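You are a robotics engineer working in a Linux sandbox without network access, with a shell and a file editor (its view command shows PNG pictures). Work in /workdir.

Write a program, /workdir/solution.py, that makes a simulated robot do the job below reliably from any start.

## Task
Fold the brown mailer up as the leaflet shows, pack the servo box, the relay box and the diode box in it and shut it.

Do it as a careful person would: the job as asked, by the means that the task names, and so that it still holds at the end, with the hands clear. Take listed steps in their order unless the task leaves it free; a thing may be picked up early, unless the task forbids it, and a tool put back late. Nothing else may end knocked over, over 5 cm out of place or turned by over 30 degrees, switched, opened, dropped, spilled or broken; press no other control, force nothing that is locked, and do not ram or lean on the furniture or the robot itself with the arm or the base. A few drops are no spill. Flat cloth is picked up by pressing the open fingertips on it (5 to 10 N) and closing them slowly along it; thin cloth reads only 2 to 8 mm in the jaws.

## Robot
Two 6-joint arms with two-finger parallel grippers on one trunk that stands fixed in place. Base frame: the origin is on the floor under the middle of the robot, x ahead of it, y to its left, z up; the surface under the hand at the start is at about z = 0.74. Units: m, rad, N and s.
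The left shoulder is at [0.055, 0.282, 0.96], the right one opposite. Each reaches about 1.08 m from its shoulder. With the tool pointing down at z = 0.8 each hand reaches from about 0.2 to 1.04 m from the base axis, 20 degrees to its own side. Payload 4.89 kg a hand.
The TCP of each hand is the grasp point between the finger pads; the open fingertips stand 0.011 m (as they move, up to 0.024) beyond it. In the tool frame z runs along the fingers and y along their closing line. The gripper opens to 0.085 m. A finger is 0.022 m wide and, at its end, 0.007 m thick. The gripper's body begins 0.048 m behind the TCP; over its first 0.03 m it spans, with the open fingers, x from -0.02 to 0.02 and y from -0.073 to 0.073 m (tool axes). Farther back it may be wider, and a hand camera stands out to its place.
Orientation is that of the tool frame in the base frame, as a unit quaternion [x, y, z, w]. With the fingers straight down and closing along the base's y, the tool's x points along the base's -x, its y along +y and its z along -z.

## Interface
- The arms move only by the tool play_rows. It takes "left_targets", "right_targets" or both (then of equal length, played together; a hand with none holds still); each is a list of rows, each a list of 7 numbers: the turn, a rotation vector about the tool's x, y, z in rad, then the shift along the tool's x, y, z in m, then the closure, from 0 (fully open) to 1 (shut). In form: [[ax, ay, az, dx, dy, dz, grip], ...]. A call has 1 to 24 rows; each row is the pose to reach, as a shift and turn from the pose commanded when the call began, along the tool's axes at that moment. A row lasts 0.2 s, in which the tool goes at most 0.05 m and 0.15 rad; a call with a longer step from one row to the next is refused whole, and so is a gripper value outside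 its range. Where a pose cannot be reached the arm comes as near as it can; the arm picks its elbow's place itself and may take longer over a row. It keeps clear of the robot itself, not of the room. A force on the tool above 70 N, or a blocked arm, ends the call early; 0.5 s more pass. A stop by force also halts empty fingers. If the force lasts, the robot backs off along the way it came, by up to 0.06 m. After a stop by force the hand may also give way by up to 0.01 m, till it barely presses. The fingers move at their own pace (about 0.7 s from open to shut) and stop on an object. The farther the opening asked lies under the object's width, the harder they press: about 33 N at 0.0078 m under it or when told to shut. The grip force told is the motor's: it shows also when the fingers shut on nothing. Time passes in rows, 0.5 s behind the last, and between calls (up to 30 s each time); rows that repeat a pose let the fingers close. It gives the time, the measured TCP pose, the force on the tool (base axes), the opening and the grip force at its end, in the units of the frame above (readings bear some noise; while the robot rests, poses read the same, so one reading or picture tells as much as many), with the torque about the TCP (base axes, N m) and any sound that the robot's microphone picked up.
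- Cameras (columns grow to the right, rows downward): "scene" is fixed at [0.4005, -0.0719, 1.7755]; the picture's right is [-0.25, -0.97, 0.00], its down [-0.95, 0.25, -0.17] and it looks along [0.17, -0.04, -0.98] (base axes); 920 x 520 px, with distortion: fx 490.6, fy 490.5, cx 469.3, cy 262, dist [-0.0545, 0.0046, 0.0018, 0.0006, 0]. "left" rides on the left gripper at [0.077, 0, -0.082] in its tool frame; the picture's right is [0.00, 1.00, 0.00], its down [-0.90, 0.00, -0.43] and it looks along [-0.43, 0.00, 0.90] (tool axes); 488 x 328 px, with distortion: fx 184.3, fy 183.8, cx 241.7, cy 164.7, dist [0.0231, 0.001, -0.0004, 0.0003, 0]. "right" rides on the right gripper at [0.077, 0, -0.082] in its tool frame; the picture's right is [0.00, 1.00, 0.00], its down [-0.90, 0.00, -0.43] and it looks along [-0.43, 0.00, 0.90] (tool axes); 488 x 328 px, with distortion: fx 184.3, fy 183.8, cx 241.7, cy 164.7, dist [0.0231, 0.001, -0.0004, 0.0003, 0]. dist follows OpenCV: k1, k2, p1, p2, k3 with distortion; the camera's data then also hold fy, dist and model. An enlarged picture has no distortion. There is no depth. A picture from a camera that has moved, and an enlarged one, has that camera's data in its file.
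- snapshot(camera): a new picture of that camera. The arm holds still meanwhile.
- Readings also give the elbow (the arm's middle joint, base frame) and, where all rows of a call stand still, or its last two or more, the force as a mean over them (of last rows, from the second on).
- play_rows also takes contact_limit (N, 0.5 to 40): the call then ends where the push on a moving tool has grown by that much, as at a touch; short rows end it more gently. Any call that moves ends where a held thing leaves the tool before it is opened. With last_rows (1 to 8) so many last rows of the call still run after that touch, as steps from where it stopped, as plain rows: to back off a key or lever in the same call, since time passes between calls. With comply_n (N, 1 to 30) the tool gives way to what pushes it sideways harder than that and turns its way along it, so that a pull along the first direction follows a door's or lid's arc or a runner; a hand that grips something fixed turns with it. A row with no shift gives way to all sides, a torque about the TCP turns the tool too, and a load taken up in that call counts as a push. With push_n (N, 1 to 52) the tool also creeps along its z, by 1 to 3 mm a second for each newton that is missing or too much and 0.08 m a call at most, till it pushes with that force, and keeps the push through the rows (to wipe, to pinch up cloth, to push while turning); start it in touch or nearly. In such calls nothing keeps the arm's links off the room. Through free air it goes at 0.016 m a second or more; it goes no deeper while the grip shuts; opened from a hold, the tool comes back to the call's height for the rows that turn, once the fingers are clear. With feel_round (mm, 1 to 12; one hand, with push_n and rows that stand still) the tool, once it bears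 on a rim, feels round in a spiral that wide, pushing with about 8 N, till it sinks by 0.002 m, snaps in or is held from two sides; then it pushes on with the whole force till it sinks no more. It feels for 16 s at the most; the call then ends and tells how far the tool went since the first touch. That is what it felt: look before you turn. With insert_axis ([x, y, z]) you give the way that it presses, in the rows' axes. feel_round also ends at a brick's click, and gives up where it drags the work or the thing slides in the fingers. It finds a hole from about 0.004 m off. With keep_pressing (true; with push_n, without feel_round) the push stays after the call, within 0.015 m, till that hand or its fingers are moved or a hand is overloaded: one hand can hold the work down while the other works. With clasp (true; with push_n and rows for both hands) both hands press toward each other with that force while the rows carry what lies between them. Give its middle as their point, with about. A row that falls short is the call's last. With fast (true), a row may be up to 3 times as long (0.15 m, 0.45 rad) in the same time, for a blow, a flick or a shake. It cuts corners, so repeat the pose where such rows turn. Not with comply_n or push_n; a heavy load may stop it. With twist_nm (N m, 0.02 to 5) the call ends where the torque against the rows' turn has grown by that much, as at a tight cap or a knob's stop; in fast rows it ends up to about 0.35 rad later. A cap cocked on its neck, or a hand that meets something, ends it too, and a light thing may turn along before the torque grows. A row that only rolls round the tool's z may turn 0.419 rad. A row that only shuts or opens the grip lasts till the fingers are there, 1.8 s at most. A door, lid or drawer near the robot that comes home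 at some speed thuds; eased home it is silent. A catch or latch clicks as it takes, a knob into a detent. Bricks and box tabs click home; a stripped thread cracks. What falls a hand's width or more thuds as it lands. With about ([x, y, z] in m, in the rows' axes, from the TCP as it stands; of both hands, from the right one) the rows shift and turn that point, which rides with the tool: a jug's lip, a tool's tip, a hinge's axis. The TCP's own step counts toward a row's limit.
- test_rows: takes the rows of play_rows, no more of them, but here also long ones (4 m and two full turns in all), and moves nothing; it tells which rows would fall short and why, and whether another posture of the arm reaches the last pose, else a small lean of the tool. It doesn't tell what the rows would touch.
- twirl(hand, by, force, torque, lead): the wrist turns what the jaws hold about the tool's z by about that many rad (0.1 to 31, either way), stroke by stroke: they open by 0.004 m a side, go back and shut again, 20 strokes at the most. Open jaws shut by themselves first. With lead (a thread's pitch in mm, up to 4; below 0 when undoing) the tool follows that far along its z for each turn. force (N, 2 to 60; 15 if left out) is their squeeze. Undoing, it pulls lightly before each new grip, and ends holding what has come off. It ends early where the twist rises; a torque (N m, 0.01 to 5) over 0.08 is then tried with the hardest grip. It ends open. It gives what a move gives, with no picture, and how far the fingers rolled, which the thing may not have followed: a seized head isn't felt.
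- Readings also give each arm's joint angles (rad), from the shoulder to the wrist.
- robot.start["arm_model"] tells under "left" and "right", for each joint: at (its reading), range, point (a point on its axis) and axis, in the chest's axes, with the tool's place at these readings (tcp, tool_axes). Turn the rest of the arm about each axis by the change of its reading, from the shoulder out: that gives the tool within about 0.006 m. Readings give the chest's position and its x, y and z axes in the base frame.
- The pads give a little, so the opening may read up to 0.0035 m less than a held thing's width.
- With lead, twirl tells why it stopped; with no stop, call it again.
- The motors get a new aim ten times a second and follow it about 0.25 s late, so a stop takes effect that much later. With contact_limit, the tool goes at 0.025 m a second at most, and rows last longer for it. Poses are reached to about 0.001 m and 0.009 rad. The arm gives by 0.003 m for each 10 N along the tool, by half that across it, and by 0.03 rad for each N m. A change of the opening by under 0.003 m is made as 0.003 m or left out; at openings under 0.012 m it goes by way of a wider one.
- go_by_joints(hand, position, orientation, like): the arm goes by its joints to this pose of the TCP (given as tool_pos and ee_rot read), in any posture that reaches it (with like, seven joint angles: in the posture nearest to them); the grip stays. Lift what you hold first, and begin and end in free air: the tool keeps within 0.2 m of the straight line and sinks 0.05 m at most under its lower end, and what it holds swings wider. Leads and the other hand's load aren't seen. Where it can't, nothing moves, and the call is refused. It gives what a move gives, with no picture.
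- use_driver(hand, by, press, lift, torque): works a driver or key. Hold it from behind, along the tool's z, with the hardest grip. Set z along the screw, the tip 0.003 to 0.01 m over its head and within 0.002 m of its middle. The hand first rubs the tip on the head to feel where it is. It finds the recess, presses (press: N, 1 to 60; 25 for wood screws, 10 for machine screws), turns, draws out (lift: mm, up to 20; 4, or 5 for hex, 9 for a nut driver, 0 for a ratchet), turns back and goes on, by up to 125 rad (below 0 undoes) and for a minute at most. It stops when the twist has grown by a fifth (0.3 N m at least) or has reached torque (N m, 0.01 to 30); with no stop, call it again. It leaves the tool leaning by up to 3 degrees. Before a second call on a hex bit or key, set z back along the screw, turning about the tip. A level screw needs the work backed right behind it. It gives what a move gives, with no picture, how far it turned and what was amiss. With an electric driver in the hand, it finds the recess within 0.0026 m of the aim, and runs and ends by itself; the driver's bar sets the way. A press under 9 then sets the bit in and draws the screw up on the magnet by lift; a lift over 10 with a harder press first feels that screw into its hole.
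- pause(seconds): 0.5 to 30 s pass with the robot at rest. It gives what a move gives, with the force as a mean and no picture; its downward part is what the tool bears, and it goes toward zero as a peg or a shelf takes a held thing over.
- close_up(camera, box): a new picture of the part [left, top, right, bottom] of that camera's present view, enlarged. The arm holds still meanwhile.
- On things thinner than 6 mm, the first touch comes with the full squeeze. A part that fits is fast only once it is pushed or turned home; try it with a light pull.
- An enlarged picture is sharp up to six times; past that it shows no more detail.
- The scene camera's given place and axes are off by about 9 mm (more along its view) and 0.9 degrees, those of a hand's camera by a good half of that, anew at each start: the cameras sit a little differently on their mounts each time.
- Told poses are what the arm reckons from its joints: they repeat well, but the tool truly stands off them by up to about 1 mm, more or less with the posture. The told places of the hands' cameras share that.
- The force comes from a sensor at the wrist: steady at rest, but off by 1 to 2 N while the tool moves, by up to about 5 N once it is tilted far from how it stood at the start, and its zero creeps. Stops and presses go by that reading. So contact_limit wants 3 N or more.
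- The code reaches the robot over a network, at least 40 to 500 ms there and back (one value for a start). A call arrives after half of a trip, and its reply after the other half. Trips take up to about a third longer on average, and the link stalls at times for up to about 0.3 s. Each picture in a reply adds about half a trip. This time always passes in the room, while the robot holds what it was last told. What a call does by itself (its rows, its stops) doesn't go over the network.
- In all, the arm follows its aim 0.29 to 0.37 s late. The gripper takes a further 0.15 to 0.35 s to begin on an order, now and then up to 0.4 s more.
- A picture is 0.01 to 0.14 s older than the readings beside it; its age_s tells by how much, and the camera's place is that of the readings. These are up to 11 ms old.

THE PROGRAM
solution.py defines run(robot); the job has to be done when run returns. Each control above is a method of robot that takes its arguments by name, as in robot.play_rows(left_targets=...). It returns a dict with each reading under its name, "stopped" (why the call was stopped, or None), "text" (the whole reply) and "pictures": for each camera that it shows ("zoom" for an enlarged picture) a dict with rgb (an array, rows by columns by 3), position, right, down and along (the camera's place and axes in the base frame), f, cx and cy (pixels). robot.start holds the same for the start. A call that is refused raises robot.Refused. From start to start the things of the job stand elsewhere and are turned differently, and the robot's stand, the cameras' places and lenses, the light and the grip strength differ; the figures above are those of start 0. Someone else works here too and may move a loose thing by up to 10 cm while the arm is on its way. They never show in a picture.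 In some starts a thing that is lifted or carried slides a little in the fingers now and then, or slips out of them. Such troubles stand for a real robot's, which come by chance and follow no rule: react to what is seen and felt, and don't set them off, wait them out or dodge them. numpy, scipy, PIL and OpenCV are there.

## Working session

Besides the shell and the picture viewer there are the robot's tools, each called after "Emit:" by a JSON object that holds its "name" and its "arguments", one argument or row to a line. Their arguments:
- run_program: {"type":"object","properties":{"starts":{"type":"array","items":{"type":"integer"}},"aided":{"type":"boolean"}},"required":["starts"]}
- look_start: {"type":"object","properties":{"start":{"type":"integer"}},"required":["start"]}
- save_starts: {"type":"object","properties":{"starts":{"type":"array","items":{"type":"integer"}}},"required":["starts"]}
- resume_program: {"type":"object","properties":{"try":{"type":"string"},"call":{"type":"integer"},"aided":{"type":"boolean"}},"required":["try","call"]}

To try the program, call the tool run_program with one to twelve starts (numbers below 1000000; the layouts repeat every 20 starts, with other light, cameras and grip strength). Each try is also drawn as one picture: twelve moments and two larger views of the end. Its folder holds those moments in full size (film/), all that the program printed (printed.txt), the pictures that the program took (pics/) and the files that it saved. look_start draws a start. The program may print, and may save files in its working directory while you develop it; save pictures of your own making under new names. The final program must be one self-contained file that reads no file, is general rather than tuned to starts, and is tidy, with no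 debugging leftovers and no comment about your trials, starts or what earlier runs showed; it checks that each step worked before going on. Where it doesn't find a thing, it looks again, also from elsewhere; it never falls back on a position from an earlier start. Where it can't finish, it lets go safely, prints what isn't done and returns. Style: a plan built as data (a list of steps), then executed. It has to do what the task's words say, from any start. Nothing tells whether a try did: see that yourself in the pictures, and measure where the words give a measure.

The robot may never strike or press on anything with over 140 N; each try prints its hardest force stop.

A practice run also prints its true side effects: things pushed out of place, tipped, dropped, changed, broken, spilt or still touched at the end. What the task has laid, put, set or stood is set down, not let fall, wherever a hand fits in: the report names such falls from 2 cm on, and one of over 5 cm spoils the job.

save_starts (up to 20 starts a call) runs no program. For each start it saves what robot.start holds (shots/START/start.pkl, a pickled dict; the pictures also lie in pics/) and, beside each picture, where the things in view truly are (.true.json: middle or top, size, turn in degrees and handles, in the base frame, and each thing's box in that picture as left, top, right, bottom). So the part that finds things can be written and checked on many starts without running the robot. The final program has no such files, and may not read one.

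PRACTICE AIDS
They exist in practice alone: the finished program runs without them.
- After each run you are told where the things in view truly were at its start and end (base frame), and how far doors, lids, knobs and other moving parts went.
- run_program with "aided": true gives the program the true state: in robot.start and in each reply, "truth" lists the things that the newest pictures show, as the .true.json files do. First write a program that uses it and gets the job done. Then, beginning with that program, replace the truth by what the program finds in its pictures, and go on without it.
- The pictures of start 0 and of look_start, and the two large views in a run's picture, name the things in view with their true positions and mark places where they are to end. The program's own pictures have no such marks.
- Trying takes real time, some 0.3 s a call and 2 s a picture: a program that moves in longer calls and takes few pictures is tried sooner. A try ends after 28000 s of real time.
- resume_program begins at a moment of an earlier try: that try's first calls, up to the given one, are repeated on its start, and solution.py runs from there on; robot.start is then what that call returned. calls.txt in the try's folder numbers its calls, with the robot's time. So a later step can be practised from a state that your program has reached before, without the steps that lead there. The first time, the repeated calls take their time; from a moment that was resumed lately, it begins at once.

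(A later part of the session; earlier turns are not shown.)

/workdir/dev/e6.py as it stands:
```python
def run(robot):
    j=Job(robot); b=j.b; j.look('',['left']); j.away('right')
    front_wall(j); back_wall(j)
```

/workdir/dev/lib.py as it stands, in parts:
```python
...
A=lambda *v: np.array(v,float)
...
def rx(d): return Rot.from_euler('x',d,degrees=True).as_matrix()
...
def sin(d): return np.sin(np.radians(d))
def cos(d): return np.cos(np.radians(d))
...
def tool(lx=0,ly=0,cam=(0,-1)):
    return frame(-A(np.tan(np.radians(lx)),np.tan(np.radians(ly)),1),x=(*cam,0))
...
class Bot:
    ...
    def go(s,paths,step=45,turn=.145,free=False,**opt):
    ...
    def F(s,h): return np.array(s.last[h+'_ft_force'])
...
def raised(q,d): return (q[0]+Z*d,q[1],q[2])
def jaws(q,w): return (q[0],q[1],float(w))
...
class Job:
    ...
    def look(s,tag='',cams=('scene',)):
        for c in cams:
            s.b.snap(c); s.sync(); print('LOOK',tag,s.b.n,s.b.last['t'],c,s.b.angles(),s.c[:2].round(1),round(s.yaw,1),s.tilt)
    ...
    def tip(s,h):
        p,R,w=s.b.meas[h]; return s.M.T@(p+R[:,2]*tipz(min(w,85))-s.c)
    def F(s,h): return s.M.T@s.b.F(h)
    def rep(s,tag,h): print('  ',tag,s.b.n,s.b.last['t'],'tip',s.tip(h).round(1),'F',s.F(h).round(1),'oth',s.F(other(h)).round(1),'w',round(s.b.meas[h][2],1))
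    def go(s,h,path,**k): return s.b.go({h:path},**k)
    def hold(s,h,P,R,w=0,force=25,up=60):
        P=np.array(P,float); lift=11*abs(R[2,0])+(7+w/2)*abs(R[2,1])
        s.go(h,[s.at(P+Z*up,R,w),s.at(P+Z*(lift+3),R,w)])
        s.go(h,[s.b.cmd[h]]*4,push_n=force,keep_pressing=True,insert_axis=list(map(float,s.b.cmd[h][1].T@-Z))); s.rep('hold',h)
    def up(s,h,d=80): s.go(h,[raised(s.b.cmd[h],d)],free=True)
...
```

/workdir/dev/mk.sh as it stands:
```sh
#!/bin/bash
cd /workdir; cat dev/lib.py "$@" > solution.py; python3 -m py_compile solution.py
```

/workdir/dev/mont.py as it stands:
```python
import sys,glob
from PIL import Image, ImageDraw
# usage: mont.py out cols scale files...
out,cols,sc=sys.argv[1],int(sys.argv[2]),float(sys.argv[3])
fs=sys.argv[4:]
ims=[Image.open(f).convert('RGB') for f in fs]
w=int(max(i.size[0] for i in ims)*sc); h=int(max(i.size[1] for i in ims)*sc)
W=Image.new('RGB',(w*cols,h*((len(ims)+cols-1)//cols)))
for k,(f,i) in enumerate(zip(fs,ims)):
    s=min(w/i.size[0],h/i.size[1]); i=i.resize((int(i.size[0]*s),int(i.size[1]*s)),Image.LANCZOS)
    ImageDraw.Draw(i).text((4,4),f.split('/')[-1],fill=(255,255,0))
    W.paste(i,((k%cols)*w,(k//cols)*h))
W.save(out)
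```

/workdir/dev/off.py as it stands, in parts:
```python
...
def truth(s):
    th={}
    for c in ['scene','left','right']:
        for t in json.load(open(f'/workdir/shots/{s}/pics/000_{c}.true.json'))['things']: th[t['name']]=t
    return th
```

Emit:
{"name": "resume_program", "arguments": {
  "try": "015_start16",
  "call": 64,
  "aided": true
}}

```text
start 16: the program ran to its end; ended at 153 s after 36 calls; force stops 1, the hardest at 70 N; side effects: mailer left roll is still touched; picture: runs/016_start16/film.png
truly, at the start (base frame, m): brown mailer middle [0.403, -0.027, 0.741], turned -130.0 degrees; servo box middle [0.584, 0.199, 0.75], turned -93.0 degrees; brown mailer inside top [0.406, -0.029, 0.743], turned -130.0 degrees; relay box middle [0.402, -0.273, 0.75], turned 152.0 degrees; diode box middle [0.574, -0.308, 0.75], turned 114.0 degrees; brown mailer left inner wall middle [0.519, 0.114, 0.741], turned to 0.0 degrees (shut 90.0, open 0.0); brown mailer left wall top middle [0.498, 0.089, 0.741], turned to 0.0 degrees (shut 90.0, open 0.0); brown mailer left outer wall middle [0.478, 0.064, 0.741], turned to -0.0 degrees (shut 90.0, open 0.0); brown mailer left back ear middle [0.535, 0.005, 0.741], turned to 0.0 degrees (shut 90.0, open 0.0); brown mailer left front ear middle [0.409, 0.109, 0.741], turned to -0.0 degrees (shut 90.0, open 0.0); brown mailer right lid wing middle [0.468, -0.207, 0.741], turned to 0.0 degrees (shut 90.0, open 0.0); brown mailer left lid wing middle [0.593, -0.056, 0.741], turned to 0.0 degrees (shut 90.0, open 0.0); brown mailer tuck flap middle [0.59, -0.181, 0.741], turned to -0.0 degrees (shut 90.0, open 0.0); brown mailer back wall middle [0.467, -0.079, 0.741], turned to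 -0.0 degrees (shut 90.0, open 0.0); brown mailer lid middle [0.53, -0.131, 0.741], turned to -0.0 degrees (shut 90.0, open 0.0); mailer leaflet middle [0.839, -0.036, 0.873], turned -69.0 degrees
truly, at the end (base frame, m): brown mailer middle [0.42, 0.001, 0.743], turned -89.0 degrees; servo box middle [0.428, -0.579, 0.75], turned -90.0 degrees; brown mailer inside top [0.424, 0.001, 0.744], turned -89.0 degrees; relay box middle [0.429, -0.38, 0.75], turned 90.0 degrees; diode box middle [0.43, -0.48, 0.75], turned 90.0 degrees; brown mailer left wall top middle [0.416, 0.151, 0.741], turned to 1.1 degrees (shut 90.0, open 0.0); brown mailer left outer wall middle [0.417, 0.118, 0.742], turned to -1.4 degrees (shut 90.0, open 0.0); brown mailer left inner wall middle [0.415, 0.182, 0.742], turned to 0.6 degrees (shut 90.0, open 0.0); brown mailer left front ear middle [0.335, 0.107, 0.743], turned to 0.3 degrees (shut 90.0, open 0.0); brown mailer left back ear middle [0.499, 0.111, 0.742], turned to 0.1 degrees (shut 90.0, open 0.0); brown mailer tuck flap middle [0.662, 0.007, 0.748], turned to 0.3 degrees (shut 90.0, open 0.0); brown mailer lid middle [0.584, 0.005, 0.744], turned to 4.3 degrees (shut 90.0, open 0.0); brown mailer front wall middle [0.337, -0.001, 0.743], turned to 0.0 degrees (shut 90.0, open 0.0); brown mailer back wall middle [0.503, 0.003, 0.742], turned to -1.3 degrees (shut 90.0, open 0.0); brown mailer left lid wing middle [0.582, 0.103, 0.744], turned to 0.1 degrees (shut 90.0, open 0.0); mailer leaflet middle [0.861, -0.034, 0.873], turned -73.0 degrees
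truly, parts that move: brown mailer left inner wall turns from 90 (shut) to 0 (open) degrees: 0 at the start, 0 to 0.6 on the way, 0.6 at the end; brown mailer left wall top turns from 90 (shut) to 0 (open) degrees: 0 at the start, -0.4 to 1.1 on the way, 1.1 at the end; brown mailer left outer wall turns from 90 (shut) to 0 (open) degrees: -0 at the start, -1.4 to 0.1 on the way, -1.4 at the end; brown mailer left back ear turns from 90 (shut) to 0 (open) degrees: 0 at the start, -0.1 to 0.1 on the way, 0.1 at the end; brown mailer left front ear turns from 90 (shut) to 0 (open) degrees: -0 at the start, -0 to 0.3 on the way, 0.3 at the end; brown mailer right lid wing turns from 90 (shut) to 0 (open) degrees: 0 at the start, 0 to 0.6 on the way, 0.5 at the end; brown mailer left lid wing turns from 90 (shut) to 0 (open) degrees: 0 at the start, 0 to 0.1 on the way, 0.1 at the end; brown mailer tuck flap turns from 90 (shut) to 0 (open) degrees: -0 at the start, -0 to 6.9 on the way, 0.3 at the end
LOOK  1 102.5 left  [419.8   1. ] -88.7 0
   hold 4 108.5 tip [29.6 25.6  5.4] F [-2.3 -6.6 25. ] oth [0.  0.5 0.2] w 0.0
   drift 5 right [-0.73 -2.26 -0.76]
   down 6 112.8 tip [  44.2 -130.1   -0.1] F [2.5 0.8 5.3] oth [-1.7 -5.8 24.9] w 0.0
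   edge 7 114.2 tip [  44.4 -122.1    0.1] F [ 0.6 -6.4  6.9] oth [-0.7 -2.5 23.4] w 0.0
   rad 54.5 dz -0.19999999999999996 z0 -0.06289739248620663
   lift 8 116.5 tip [  44.5 -113.7   24.5] F [0.1 0.3 0.1] oth [-0.5 -2.6 24.4] w 0.0
   lift 9 118.9 tip [ 44.3 -97.1  44.4] F [-0.1  0.3 -0.3] oth [-0.6 -2.5 23.9] w 0.0
LOOK lifted 11 120.0 left  [421.    0.4] -88.1 0
   touch 13 122.6 tip [  45.  -117.8    6.9] F [-0.  -0.3  0.2] oth [-0.2 -2.3 24.3] w 0.0
   60 14 125.0 tip [ 45.3 -93.4  36.6] F [-0.2 -0.1  0.3] oth [-0.5 -2.4 24.4] w 0.0
LOOK 60 15 125.0 left  [421.    0.4] -88.1 0
   130 16 127.8 tip [ 45.3 -35.8  37.7] F [0.2 0.2 0.5] oth [-0.5 -2.2 24.1] w 0.0
LOOK 130 17 127.8 left  [421.    0.4] -88.1 0
   TIGHT 18 8
   150 18 129.5 tip [ 45.4 -24.9  25.6] F [0.1 0.3 0. ] oth [-0.4 -2.3 24.2] w 0.0
LOOK 150 19 129.5 left  [421.    0.4] -88.1 0
   TIGHT 20 6
   160 20 130.9 tip [ 45.1 -21.6  18.2] F [0.3 0.1 0.2] oth [-0.3 -1.9 24. ] w 0.0
LOOK 160 21 130.9 left  [421.    0.4] -88.1 0
   TIGHT 22 3
   168 22 132.1 tip [ 45.2 -19.7  12.7] F [0.4 0.3 0.5] oth [-0.2 -2.1 23.9] w 0.0
LOOK 168 23 132.1 left  [421.    0.4] -88.1 0
   TIGHT 24 7
LOOK FW 25 135.2 left  [421.    0.4] -88.1 0
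   hold 28 141.7 tip [-140.4    0.6    7.6] F [ 2.5 -0.6 24.5] oth [0.1 0.3 0.1] w 85.6
   down 30 146.1 tip [-20.5 286.2   0.1] F [0.4 0.4 3.2] oth [ 3.1  0.1 24.7] w 0.0
   edge 31 147.4 tip [-19.8 279.5   0.1] F [2.  6.8 2.5] oth [ 2.7 -0.9 25. ] w 0.0
   rad 212.0 dz -0.8799999999999999 z0 0.1370546755392752
   lift 32 149.8 tip [-18.8 269.8  55.7] F [ 3.6 11.7  2.2] oth [ 1.5 -1.7 25.1] w 0.0
   lift 33 152.2 tip [-19.3 246.7 104.8] F [1.7 4.7 1.1] oth [ 1.2 -1.3 25.2] w 0.0
LOOK held 34 152.2 left BW=11 LID=23 TF=7 [419.9   0.7] -88.5 0
LOOK lifted 36 153.2 left BW=-1 LOW=-1 LWT=1 LID=4 [420.    0.7] -88.6 0
```

```bash
cd /workdir; cat > dev/s2.py <<'EOF'
def polar(piv,out,phi,rad,off=1.4,up=Z): return piv+(out*cos(phi)+up*sin(phi))*rad+(out*sin(phi)-up*cos(phi))*off
def corner(j,P,out,R):
    # pose with the closed fingers' leading bottom corner (narrow side) on P
    return j.at(P+R[:,0]*11*np.sign(R[:,0]@out),R)
def edge_lift(j,h,piv,out,length,top,R,want=7,sag=0,step=5):
    b=j.b
    def at(phi,rad,dz): return corner(j,polar(piv,out,phi,rad)+Z*dz,out,R)
    j.go(h,[at(0,length+8,100),at(0,length+8,5)],free=True); F0=j.F(h); dz=-1.
    for k in range(3):
        j.go(h,[at(0,length+8,dz)],step=4); f=(j.F(h)-F0)[2]; j.rep('down',h)
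        if f>1.5: break
        dz-=1.2
    z0=j.tip(h)[2]; dz+=(f-1)*.35; rad=length-want*.5
    for k in range(3):
        j.go(h,[at(0,rad,dz)],step=4); f=(j.F(h)-F0); f=f@out-.5*max(f[2],0); j.rep('edge',h)
        if f>want-1: break
        rad-=np.clip((want-f)*.6,.8,3)
    print('   rad',rad,'dz',dz,'z0',z0)
    for a,c in ((0,top/2),(top/2,top)):
        j.go(h,[at(p,rad-sag*min(1,p/15),z0) for p in np.linspace(a,c,5)[1:]],step=step); j.rep('lift',h)
    return at(top,length+12,0)
def front_wall(j):
    j.hold('left',(15,25,2.8),tool(-35,15))
    h='right'; piv=A(25,-54,1.4); R=tool()
    off=edge_lift(j,h,piv,-Y,57.3,45,R,want=10)
    j.go(h,[off]); j.look('lifted',['left']); piv=A(52,-54,1.4)
    P=lambda phi,rad,d: corner(j,polar(piv,-Y,phi,rad)-Z*d,-Y,R)
    j.go(h,[P(25,68,0),P(12,66,8)],free=True); j.go(h,[P(15,54,10)],step=5); j.rep('touch',h)
    j.go(h,[P(p,54,12) for p in range(20,61,5)],step=8); j.rep(60,h); j.look('60',['left'])
    j.go(h,[P(p,56.5,12) for p in range(65,91,5)]+[P(p,46,0) for p in range(100,131,10)],step=10); j.rep(130,h); j.look('130',['left'])
    for p in (150,160,168):
        j.go(h,[P(p,46,0)],step=4); j.rep(p,h); j.look(p,['left'])
    j.go(h,[P(p,46,0) for p in (140,110,90,70)]+[raised(P(70,46,0),100)],step=20,free=True); j.look('FW',['left'])
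def back_wall(j):
    j.up('left',100)
    j.hold('left',(-145,0,2.8),tool(-30,0,cam=(-1,0)),w=85,up=100)
    h='right'; piv=A(-20,54,1.4); R=tool()
    off=edge_lift(j,h,piv,Y,213.8,30,R,want=4,sag=1.5,step=10); j.look('held',['left'])
    j.go(h,[off]); j.look('lifted',['left'])
    P=lambda phi,rad,d,l=0: corner(j,polar(piv,Y,phi,rad)-Z*d,Y,tool(0,l))
    j.go(h,[P(10,224,0),P(1,222,2)],free=True); j.go(h,[P(1,210,2)],step=5); j.rep('touch',h)
    j.go(h,[P(p,209,np.interp(p,[0,30],[2,10])) for p in range(5,46,5)],step=15); j.rep(45,h); j.look('45',['left'])
    j.go(h,[P(p,210,np.interp(p,[45,80],[10,25])) for p in range(50,91,10)],step=25); j.rep(90,h); j.look('90',['left'])
    j.go(h,[P(p,r,0,l) for p,r,l in ((100,185,5),(112,150,10),(122,110,15),(128,75,15),(132,46,15))],step=20); j.rep(132,h); j.look('132',['left'])
    for p in (150,160,168):
        j.go(h,[P(p,46,0,15)],step=4); j.rep(p,h); j.look(p,['left'])
    j.go(h,[P(140,46,0,20),P(115,50,0,30),P(90,50,0,35),P(70,60,0,35),P(60,160,0,30),P(70,260,0,0)],step=20,free=True); j.look('BW',['left','right'])
EOF
dev/mk.sh dev/s1.py dev/s2.py dev/e6.py
```

```text
(no output)
```

Emit:
{"name": "resume_program", "arguments": {
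  "try": "015_start16",
  "call": 64,
  "aided": true
}}

```text
start 16: the program ran to its end; ended at 177 s after 54 calls; force stops 0; side effects: mailer left roll is still touched; mailer left inner is still touched; picture: runs/017_start16/film.png
truly, at the start (base frame, m): brown mailer middle [0.403, -0.027, 0.741], turned -130.0 degrees; servo box middle [0.584, 0.199, 0.75], turned -93.0 degrees; brown mailer inside top [0.406, -0.029, 0.743], turned -130.0 degrees; relay box middle [0.402, -0.273, 0.75], turned 152.0 degrees; diode box middle [0.574, -0.308, 0.75], turned 114.0 degrees; brown mailer left inner wall middle [0.519, 0.114, 0.741], turned to 0.0 degrees (shut 90.0, open 0.0); brown mailer left wall top middle [0.498, 0.089, 0.741], turned to 0.0 degrees (shut 90.0, open 0.0); brown mailer left outer wall middle [0.478, 0.064, 0.741], turned to -0.0 degrees (shut 90.0, open 0.0); brown mailer left back ear middle [0.535, 0.005, 0.741], turned to 0.0 degrees (shut 90.0, open 0.0); brown mailer left front ear middle [0.409, 0.109, 0.741], turned to -0.0 degrees (shut 90.0, open 0.0); brown mailer right lid wing middle [0.468, -0.207, 0.741], turned to 0.0 degrees (shut 90.0, open 0.0); brown mailer left lid wing middle [0.593, -0.056, 0.741], turned to 0.0 degrees (shut 90.0, open 0.0); brown mailer tuck flap middle [0.59, -0.181, 0.741], turned to -0.0 degrees (shut 90.0, open 0.0); brown mailer back wall middle [0.467, -0.079, 0.741], turned to -0.0 degrees (shut 90.0, open 0.0); brown mailer lid middle [0.53, -0.131, 0.741], turned to -0.0 degrees (shut 90.0, open 0.0); mailer leaflet middle [0.839, -0.036, 0.873], turned -69.0 degrees
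truly, at the end (base frame, m): brown mailer middle [0.421, 0.001, 0.743], turned -88.0 degrees; servo box middle [0.428, -0.579, 0.75], turned -90.0 degrees; brown mailer inside top [0.425, 0.001, 0.744], turned -88.0 degrees; relay box middle [0.429, -0.38, 0.75], turned 90.0 degrees; diode box middle [0.43, -0.48, 0.75], turned 90.0 degrees; brown mailer left wall top middle [0.417, 0.151, 0.741], turned to 0.2 degrees (shut 90.0, open 0.0); brown mailer left inner wall middle [0.416, 0.183, 0.741], turned to 0.9 degrees (shut 90.0, open 0.0); brown mailer left outer wall middle [0.418, 0.119, 0.742], turned to -1.1 degrees (shut 90.0, open 0.0); brown mailer left front ear middle [0.348, 0.103, 0.769], turned to -36.6 degrees (shut 90.0, open 0.0); brown mailer left back ear middle [0.5, 0.112, 0.742], turned to 0.1 degrees (shut 90.0, open 0.0); brown mailer front wall middle [0.365, 0.0, 0.771], turned to 86.3 degrees (shut 90.0, open 0.0); brown mailer left lid wing middle [0.582, 0.104, 0.755], turned to 1.1 degrees (shut 90.0, open 0.0); brown mailer back wall middle [0.504, 0.003, 0.742], turned to -1.1 degrees (shut 90.0, open 0.0); brown mailer lid middle [0.584, 0.005, 0.754], turned to 15.1 degrees (shut 90.0, open 0.0); brown mailer tuck flap middle [0.659, 0.007, 0.773], turned to 0.4 degrees (shut 90.0, open 0.0); brown mailer right front ear middle [0.354, -0.105, 0.769], turned to -36.6 degrees (shut 90.0, open 0.0)
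truly, parts that move: brown mailer left inner wall turns from 90 (shut) to 0 (open) degrees: 0 at the start, 0 to 1.1 on the way, 0.9 at the end; brown mailer left wall top turns from 90 (shut) to 0 (open) degrees: 0 at the start, -0.9 to 0.4 on the way, 0.2 at the end; brown mailer left outer wall turns from 90 (shut) to 0 (open) degrees: -0 at the start, -1.3 to 0.3 on the way, -1.1 at the end; brown mailer left back ear turns from 90 (shut) to 0 (open) degrees: 0 at the start, 0 to 0.1 on the way, 0.1 at the end; brown mailer left front ear turns from 90 (shut) to 0 (open) degrees: -0 at the start, -76.8 to 0.2 on the way, -36.6 at the end; brown mailer right lid wing turns from 90 (shut) to 0 (open) degrees: 0 at the start, 0 to 0.6 on the way, 0.5 at the end; brown mailer left lid wing turns from 90 (shut) to 0 (open) degrees: 0 at the start, 0 to 1.1 on the way, 1.1 at the end; brown mailer tuck flap turns from 90 (shut) to 0 (open) degrees: -0 at the start, -0 to 6.8 on the way, 0.4 at the end
 [ 52.3 -29.   28.4] F [  1.7 -11.4  10.8] oth [ 1.5  4.  23.7] w 0.0
LOOK 150 20 130.3 left FW=145 LFE=-20 RFE=-20 [423.7   0.8] -87.9 0
   160 21 131.8 tip [ 52.3 -25.5  22.1] F [  3.2 -10.1  12. ] oth [-0.8  3.7 26.4] w 0.0
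LOOK 160 22 131.8 left FW=154 LFE=-53 RFE=-53 [423.7   0.8] -87.9 0
   168 23 133.0 tip [ 52.1 -22.8  17.1] F [  1.6 -10.6  16.7] oth [-0.6  3.8 26.2] w 0.0
LOOK 168 24 133.0 left FW=161 LFE=-77 RFE=-77 [423.7   0.8] -87.9 0
LOOK FW 26 136.1 left FW=86 LFE=-37 RFE=-37 [423.8   0.7] -87.8 0
   hold 29 142.6 tip [-144.6    0.5    7. ] F [ 1.9 -4.2 24.8] oth [0.5 0.5 0. ] w 85.6
   down 31 146.9 tip [-20.3 286.7   0.2] F [0.1 0.5 2. ] oth [ 2.1 -3.3 24.8] w 0.0
   edge 32 148.3 tip [-19.5 278.5   0. ] F [1.6 5.2 1.3] oth [ 2.4 -3.6 24.4] w 0.0
   rad 211.8 dz -0.7550000000000001 z0 0.2373900559201729
   lift 33 150.7 tip [-19.  270.2  55. ] F [2.4 6.8 0.7] oth [ 1.8 -3.5 24.4] w 0.0
   lift 34 153.0 tip [-19.8 247.9 105.2] F [ 0.4  0.6 -0.2] oth [ 2.8 -2.7 24.1] w 0.0
LOOK held 35 153.0 left FW=86 LFE=-37 LIW=1 LLW=1 LOW=-1 LID=2 [422.1   1. ] -88.0 0
LOOK lifted 37 154.1 left FW=86 LFE=-37 LIW=1 LLW=1 LOW=-1 LID=2 [422.1   1. ] -88.0 0
   touch 39 156.8 tip [-19.3 278.4   2.9] F [1.9 9.8 0. ] oth [ 1.9 -3.7 24.9] w 0.0
   45 40 161.0 tip [-19.7 214.3 138.2] F [ 0.5  1.8 -0.2] oth [ 2.  -2.9 23.5] w 0.0
LOOK 45 41 161.0 left BW=13 FW=86 LFE=-37 LLW=1 LID=38 TF=7 [420.    0.9] -88.9 0
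   90 42 164.6 tip [-20.2  66.5 186.5] F [0.1 0.5 0.1] oth [ 2.3 -3.  23.8] w 0.0
LOOK 90 43 164.6 left BW=-1 FW=86 LFE=-37 LIW=1 LLW=1 LOW=-1 LID=15 [420.7   0.9] -88.6 0
   132 44 167.9 tip [-20.5  35.4  33.8] F [-0.1  0.5  0.5] oth [ 2.3 -0.8 24.3] w 0.0
LOOK 132 45 167.9 left BW=-1 FW=86 LFE=-37 LLW=1 LOW=-1 LID=15 RFE=-37 [420.9   0.9] -88.5 0
   150 46 169.5 tip [-21.3  25.9  22.9] F [-0.3  0.3  0.4] oth [ 2.3 -1.2 24.5] w 0.0
LOOK 150 47 169.5 left BW=-1 FW=86 LFE=-37 LLW=1 LOW=-1 LID=15 RFE=-37 [420.9   0.9] -88.5 0
   160 48 171.0 tip [-20.4  21.9  15.7] F [-0.4  0.7  0.5] oth [ 2.6 -1.2 24.4] w 0.0
LOOK 160 49 171.0 left BW=-1 FW=86 LFE=-37 LLW=1 LOW=-1 LID=15 RFE=-37 [420.9   0.9] -88.5 0
   168 50 172.2 tip [-20.5  20.3   9.8] F [-0.1  0.5  0.3] oth [ 2.1 -1.2 24.6] w 0.0
LOOK 168 51 172.2 left BW=-1 FW=86 LFE=-37 LLW=1 LOW=-1 LID=15 RFE=-37 [420.9   0.9] -88.5 0
LOOK BW 53 177.1 left BW=-1 FW=86 LFE=-37 LLW=1 LOW=-1 LID=15 RFE=-37 [421.    1.1] -88.5 0
LOOK BW 54 177.1 right BW=-1 FW=86 LFE=-37 LLW=1 LOW=-1 LID=15 RFE=-37 [421.    1.1] -88.5 0
```

```bash
cd /workdir; head -22 runs/017*/printed.txt
```

```text
LOOK  1 102.5 left  [419.8   1. ] -88.7 0
   hold 4 108.5 tip [14.9 26.   5.1] F [-1.6 -7.  25.5] oth [0.2 0.4 0.3] w 0.0
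   down 6 112.6 tip [  25.5 -130.6   -0.1] F [ 0.3 -2.3  5.7] oth [-0.5 -6.3 24.4] w 0.0
   edge 7 114.2 tip [  25.8 -121.1   -0.1] F [ 0.3 -8.2  1.7] oth [-0.  -1.8 23.2] w 0.0
   edge 8 115.2 tip [  25.7 -120.8    0. ] F [ 1.9 -9.9  2.8] oth [ 0.5 -1.3 25.3] w 0.0
   rad 51.281361781222216 dz 0.3999999999999999 z0 -0.06275364390057803
   lift 9 117.3 tip [  26.3 -116.8   17.5] F [  1.  -10.7  -1.2] oth [ 1.2  1.4 24.3] w 0.0
   lift 10 119.7 tip [  26.2 -106.3   36.8] F [  1.9 -13.3   5.8] oth [ 1.   3.2 24.2] w 0.0
LOOK lifted 12 120.6 left FW=14 [423.    0.5] -88.1 0
   touch 14 123.2 tip [  52.2 -120.9    3.3] F [ 1.5 -8.6  1.9] oth [ 1.3  2.5 24.1] w 0.0
   60 15 125.8 tip [ 52.1 -95.4  35.2] F [ 1.1 -4.9  1.6] oth [ 1.3  3.7 23.9] w 0.0
LOOK 60 16 125.8 left FW=59 [423.8   0.7] -87.8 0
   130 17 128.7 tip [ 52.2 -37.8  36.9] F [-0.5 -3.7  0.7] oth [ 1.4  3.3 24. ] w 0.0
LOOK 130 18 128.7 left FW=130 [423.8   0.8] -87.9 0
   150 19 130.3 tip [ 52.3 -29.   28.4] F [  1.7 -11.4  10.8] oth [ 1.5  4.  23.7] w 0.0
LOOK 150 20 130.3 left FW=145 LFE=-20 RFE=-20 [423.7   0.8] -87.9 0
   160 21 131.8 tip [ 52.3 -25.5  22.1] F [  3.2 -10.1  12. ] oth [-0.8  3.7 26.4] w 0.0
LOOK 160 22 131.8 left FW=154 LFE=-53 RFE=-53 [423.7   0.8] -87.9 0
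   168 23 133.0 tip [ 52.1 -22.8  17.1] F [  1.6 -10.6  16.7] oth [-0.6  3.8 26.2] w 0.0
LOOK 168 24 133.0 left FW=161 LFE=-77 RFE=-77 [423.7   0.8] -87.9 0
LOOK FW 26 136.1 left FW=86 LFE=-37 RFE=-37 [423.8   0.7] -87.8 0
   hold 29 142.6 tip [-144.6    0.5    7. ] F [ 1.9 -4.2 24.8] oth [0.5 0.5 0. ] w 85.6
```

```bash
cd /workdir; python3 - <<'EOF'
s=open('/workdir/dev/s2.py').read()
s=s[:s.index('def back_wall')]+'''def break_back(j,top=55):
    b=j.b; h='right'; j.up('left',60)
    j.hold('left',(-5,82,2.8),tool(-35,10),force=20)
    hinge=A(0,54,1.4)
    def P(psi,w):
        f=hinge+rx(-psi)@A(40,-108,0); turn=rx(-psi*.55)
        return j.at(f+turn@A(0,0,34),turn@tool(cam=(1,0)),w)
    j.go(h,[raised(P(0,40),60),P(0,40)]); j.go(h,[jaws(P(0,0),40),P(0,0)]); j.go(h,[P(0,0)]*2); j.rep('pinch',h)
    j.go(h,[P(p,0) for p in np.linspace(0,top/2,4)[1:]],step=12); j.rep('half',h)
    j.go(h,[P(p,0) for p in np.linspace(top/2,top,4)[1:]],step=12); j.rep('top',h); j.look('top',['left'])
    j.go(h,[P(p,0) for p in np.linspace(top,28,4)[1:]],step=15)
    j.go('left',[j.at((-60,70,90),tool(-35,10)),j.at((-145,0,110),tool(-30,0,cam=(-1,0)),85)],free=True)
    j.go(h,[P(p,0) for p in (20,10,1)],step=15); j.rep('down',h)
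    j.hold('left',(-145,0,2.8),tool(-30,0,cam=(-1,0)),w=85,up=30)
    j.go(h,[jaws(b.cmd[h],40)]); j.up(h,100); j.look('broken',['left'])
def back_wall(j,rest):
    h='right'; piv=A(-20,54,1.4)
    P=lambda phi,rad,d,l=0: corner(j,polar(piv,Y,phi,rad)-Z*d,Y,tool(0,l))
    j.go(h,[P(rest+25,235,0),P(rest,228,0),P(rest,228,24)],free=True); j.go(h,[P(rest,212,20)],step=8); j.rep('touch',h)
    j.go(h,[P(p,212,20) for p in np.linspace(rest,50,6)],step=20); j.rep(50,h); j.look('50',['left'])
    j.go(h,[P(p,212,25) for p in range(60,91,10)],step=25); j.rep(90,h); j.look('90',['left'])
    j.go(h,[P(p,r,0,l) for p,r,l in ((100,185,5),(112,150,10),(122,110,15),(128,75,15),(132,46,15))],step=20); j.rep(132,h); j.look('132',['left'])
    for p in (150,160,168):
        j.go(h,[P(p,46,0,15)],step=4); j.rep(p,h); j.look(p,['left'])
    j.go(h,[P(140,46,0,20),P(115,50,0,30),P(90,50,0,35),P(70,60,0,35),P(60,160,0,30),P(70,260,0,0)],step=20,free=True); j.look('BW',['left','right'])
'''
open('/workdir/dev/s2.py','w').write(s)
EOF
cat > dev/e6.py <<'EOF'
def run(robot):
    j=Job(robot); b=j.b; j.look('',['left'])
    break_back(j); r=b.truth['back wall']['now']+b.truth['lid']['now']*.73; back_wall(j,r)
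EOF
dev/mk.sh dev/s1.py dev/s2.py dev/e6.py; sed -n 88,92p runs/017*/calls.txt; head -3 runs/017*/calls.txt
```

```text
88 133.1 s snapshot
89 136.1 s play_rows
90 136.1 s snapshot
91 137.5 s play_rows
92 141.1 s play_rows
1 2.4 s play_rows
2 2.4 s snapshot
3 6.1 s play_rows
```

Emit:
{"name": "resume_program", "arguments": {
  "try": "017_start16",
  "call": 90,
  "aided": true
}}

```text
start 16: the program ran to its end; ended at 192 s after 35 calls; force stops 1, the hardest at 76 N; side effects: mailer left side is still touched; picture: runs/018_start16/film.png
truly, at the start (base frame, m): brown mailer middle [0.403, -0.027, 0.741], turned -130.0 degrees; servo box middle [0.584, 0.199, 0.75], turned -93.0 degrees; brown mailer inside top [0.406, -0.029, 0.743], turned -130.0 degrees; relay box middle [0.402, -0.273, 0.75], turned 152.0 degrees; diode box middle [0.574, -0.308, 0.75], turned 114.0 degrees; brown mailer left inner wall middle [0.519, 0.114, 0.741], turned to 0.0 degrees (shut 90.0, open 0.0); brown mailer left wall top middle [0.498, 0.089, 0.741], turned to 0.0 degrees (shut 90.0, open 0.0); brown mailer left outer wall middle [0.478, 0.064, 0.741], turned to -0.0 degrees (shut 90.0, open 0.0); brown mailer left back ear middle [0.535, 0.005, 0.741], turned to 0.0 degrees (shut 90.0, open 0.0); brown mailer left front ear middle [0.409, 0.109, 0.741], turned to -0.0 degrees (shut 90.0, open 0.0); brown mailer right lid wing middle [0.468, -0.207, 0.741], turned to 0.0 degrees (shut 90.0, open 0.0); brown mailer left lid wing middle [0.593, -0.056, 0.741], turned to 0.0 degrees (shut 90.0, open 0.0); brown mailer tuck flap middle [0.59, -0.181, 0.741], turned to -0.0 degrees (shut 90.0, open 0.0); brown mailer back wall middle [0.467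, -0.079, 0.741], turned to -0.0 degrees (shut 90.0, open 0.0); brown mailer lid middle [0.53, -0.131, 0.741], turned to -0.0 degrees (shut 90.0, open 0.0); mailer leaflet middle [0.839, -0.036, 0.873], turned -69.0 degrees
truly, at the end (base frame, m): brown mailer middle [0.308, 0.082, 0.741], turned -121.0 degrees; servo box middle [0.428, -0.579, 0.75], turned -90.0 degrees; brown mailer inside top [0.312, 0.08, 0.743], turned -121.0 degrees; relay box middle [0.429, -0.38, 0.75], turned 90.0 degrees; diode box middle [0.43, -0.48, 0.75], turned 90.0 degrees; brown mailer left back ear middle [0.433, 0.134, 0.749], turned to 1.0 degrees (shut 90.0, open 0.0); brown mailer left lid wing middle [0.449, 0.108, 0.81], turned to -35.9 degrees (shut 90.0, open 0.0); brown mailer left outer wall middle [0.369, 0.183, 0.741], turned to -0.0 degrees (shut 90.0, open 0.0); brown mailer left wall top middle [0.385, 0.211, 0.742], turned to 0.2 degrees (shut 90.0, open 0.0); brown mailer left inner wall middle [0.402, 0.238, 0.742], turned to 0.3 degrees (shut 90.0, open 0.0); brown mailer back wall middle [0.379, 0.04, 0.749], turned to 14.0 degrees (shut 90.0, open 0.0); brown mailer lid middle [0.391, 0.033, 0.806], turned to 91.6 degrees (shut 90.0, open 0.0); brown mailer left front ear middle [0.3, 0.209, 0.766], turned to -33.3 degrees (shut 90.0, open 0.0); brown mailer tuck flap middle [0.377, 0.042, 0.882], turned to -9.3 degrees (shut 90.0, open 0.0); brown mailer front wall middle [0.258, 0.113, 0.77], turned to 79.4 degrees (shut 90.0, open 0.0); brown mailer right lid wing middle [0.353, -0.054, 0.81], turned to -35.9 degrees (shut 90.0, open 0.0)
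truly, parts that move: brown mailer left inner wall turns from 90 (shut) to 0 (open) degrees: 0 at the start, 0 to 1.3 on the way, 0.3 at the end; brown mailer left wall top turns from 90 (shut) to 0 (open) degrees: 0 at the start, -1.1 to 0.2 on the way, 0.2 at the end; brown mailer left outer wall turns from 90 (shut) to 0 (open) degrees: -0 at the start, -0.8 to 1.3 on the way, -0 at the end; brown mailer left back ear turns from 90 (shut) to 0 (open) degrees: 0 at the start, 0 to 1 on the way, 1 at the end; brown mailer left front ear turns from 90 (shut) to 0 (open) degrees: -0 at the start, -76.8 to 0.2 on the way, -33.3 at the end; brown mailer right lid wing turns from 90 (shut) to 0 (open) degrees: 0 at the start, -68.2 to 0.6 on the way, -35.9 at the end; brown mailer left lid wing turns from 90 (shut) to 0 (open) degrees: 0 at the start, -68.2 to 0.6 on the way, -35.9 at the end; brown mailer tuck flap turns from 90 (shut) to 0 (open) degrees: -0 at the start, -9.3 to 3.2 on the way, -9.3 at the end
 F [-0.4 -1.  -1.7] oth [ 0.1 -3.4 21. ] w 2.8
   top 9 150.7 tip [ 42.    5.8 117.6] F [ 5.2 -9.  -3. ] oth [ 2.   6.8 21. ] w 3.2
LOOK top 10 150.7 left BW=49 FW=68 LID=2 RFE=-37 [442.2  -0.3] -86.5 51
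   down 13 158.2 tip [ 39.8 -53.   37.6] F [0.4 0.1 0.4] oth [ 1.5  0.9 -0.4] w 2.8
   hold 15 161.1 tip [-145.3    0.3    7.3] F [ 1.9 -3.5 24.3] oth [-0.2  0.8 -0.7] w 85.6
LOOK broken 18 164.0 left BW=18 FW=86 LFE=-36 LIW=1 RFE=-37 [442.9   0.1] -86.3 0
   drift 19 right [ 1.18 -0.4   1.92]
   touch 20 169.2 tip [-19.4 268.5  52.3] F [1.8 7.9 2.1] oth [ 1.8 -3.1 24.3] w 0.0
   50 21 172.2 tip [-20.1 202.2 142.4] F [0.3 2.1 0.7] oth [ 1.5 -2.8 24.3] w 0.0
LOOK 50 22 172.2 left BW=44 FW=86 LFE=-36 LIW=1 LWT=-1 LID=8 TF=2 [442.  -0.] -86.6 0
   90 23 174.6 tip [-20.4  65.8 186.2] F [ 0.4  1.5 -0.3] oth [ 1.  -2.8 24.3] w 0.0
LOOK 90 24 174.6 left BW=83 FW=86 LFE=-36 LIW=1 LWT=-1 LID=10 TF=3 [442.  -0.] -86.6 0
   SHORT 25 right [14.5  1.8 23.1] [0.538, 0.59, 0.0, 1.637, 2.051, 1.47, 0.473]
   132 25 177.9 tip [-21.2  50.8  56.4] F [ 7.4 22.5 51.8] oth [ 1.8 -3.1 26.8] w 0.0
LOOK 132 26 177.9 left BW=63 FW=119 LFE=-36 LIW=1 LWT=-1 LID=116 [442.  -0.] -86.6 0
   note 27 ['stopped in row 4 (right hand): the force on the tool passed its limit at 76 N (the readings are from after the stop); the commanded pose is now the measured one']
   STOP 27 stopped in row 4 (right hand): the force on the tool passed its limit at 76 N (the readings are from after the stop); the commanded pose is now the measured one
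   SHORT 27 right [24.2  2.7 34.5] [0.538, 0.585, 0.0, 1.646, 2.061, 1.471, 0.48]
   150 27 179.2 tip [-21.5  51.3  56.9] F [0.4 2.3 6. ] oth [ 1.9 -1.6  4.1] w 0.0
LOOK 150 28 179.2 left BW=62 FW=98 LFE=-36 LIW=1 LWT=-1 LID=115 [442.  -0.] -86.6 0
   SHORT 29 right [ 8.7  1.6 17.5] [0.543, 0.614, 0.0, 1.665, 2.054, 1.449, 0.476]
   160 29 182.7 tip [-21.2  30.8  33. ] F [ 3.6 13.8 42.2] oth [-0.2  0.1  2.5] w 0.0
LOOK 160 30 182.7 left BW=21 FW=79 LFE=-34 LLW=-11 LID=142 RLW=-11 TF=-9 [392.3  15. ] -99.7 0
   168 31 186.8 tip [-20.4  22.6  11.8] F [ 0.  18.9 48.2] oth [-0.3  0.9  3.1] w 0.0
LOOK 168 32 186.8 left FW=79 LFE=-34 LLW=-68 LID=161 RLW=-68 TF=-9 [335.8  56. ] -122.8 0
   SHORT 33 right [ -7.   -0.  -18.2] [0.548, 0.234, 0.0, 1.702, 1.929, 1.566, 1.115]
LOOK BW 34 191.8 left BW=14 FW=79 LBE=1 LFE=-33 LLW=-36 LID=92 RLW=-36 TF=-9 [308.3  82.4] -120.8 0
LOOK BW 35 191.8 right BW=14 FW=79 LBE=1 LFE=-33 LLW=-36 LID=92 RLW=-36 TF=-9 [308.4  82.3] -120.8 0
```

```bash
cd /workdir; ls runs/018*/pics | tr '\n' ' '; python3 dev/mont.py v/a.png 3 1.0 $(ls runs/018*/pics/*left.png | sed -n '2,7p')
```

```text
116_left.json 116_left.png 117_left.json 117_left.png 127_left.json 127_left.png 137_left.json 137_left.png 142_left.json 142_left.png 144_left.json 144_left.png 146_left.json 146_left.png 148_left.json 148_left.png 151_left.json 151_left.png 153_left.json 153_left.png 155_left.json 155_left.png 156_right.json 156_right.png 
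```

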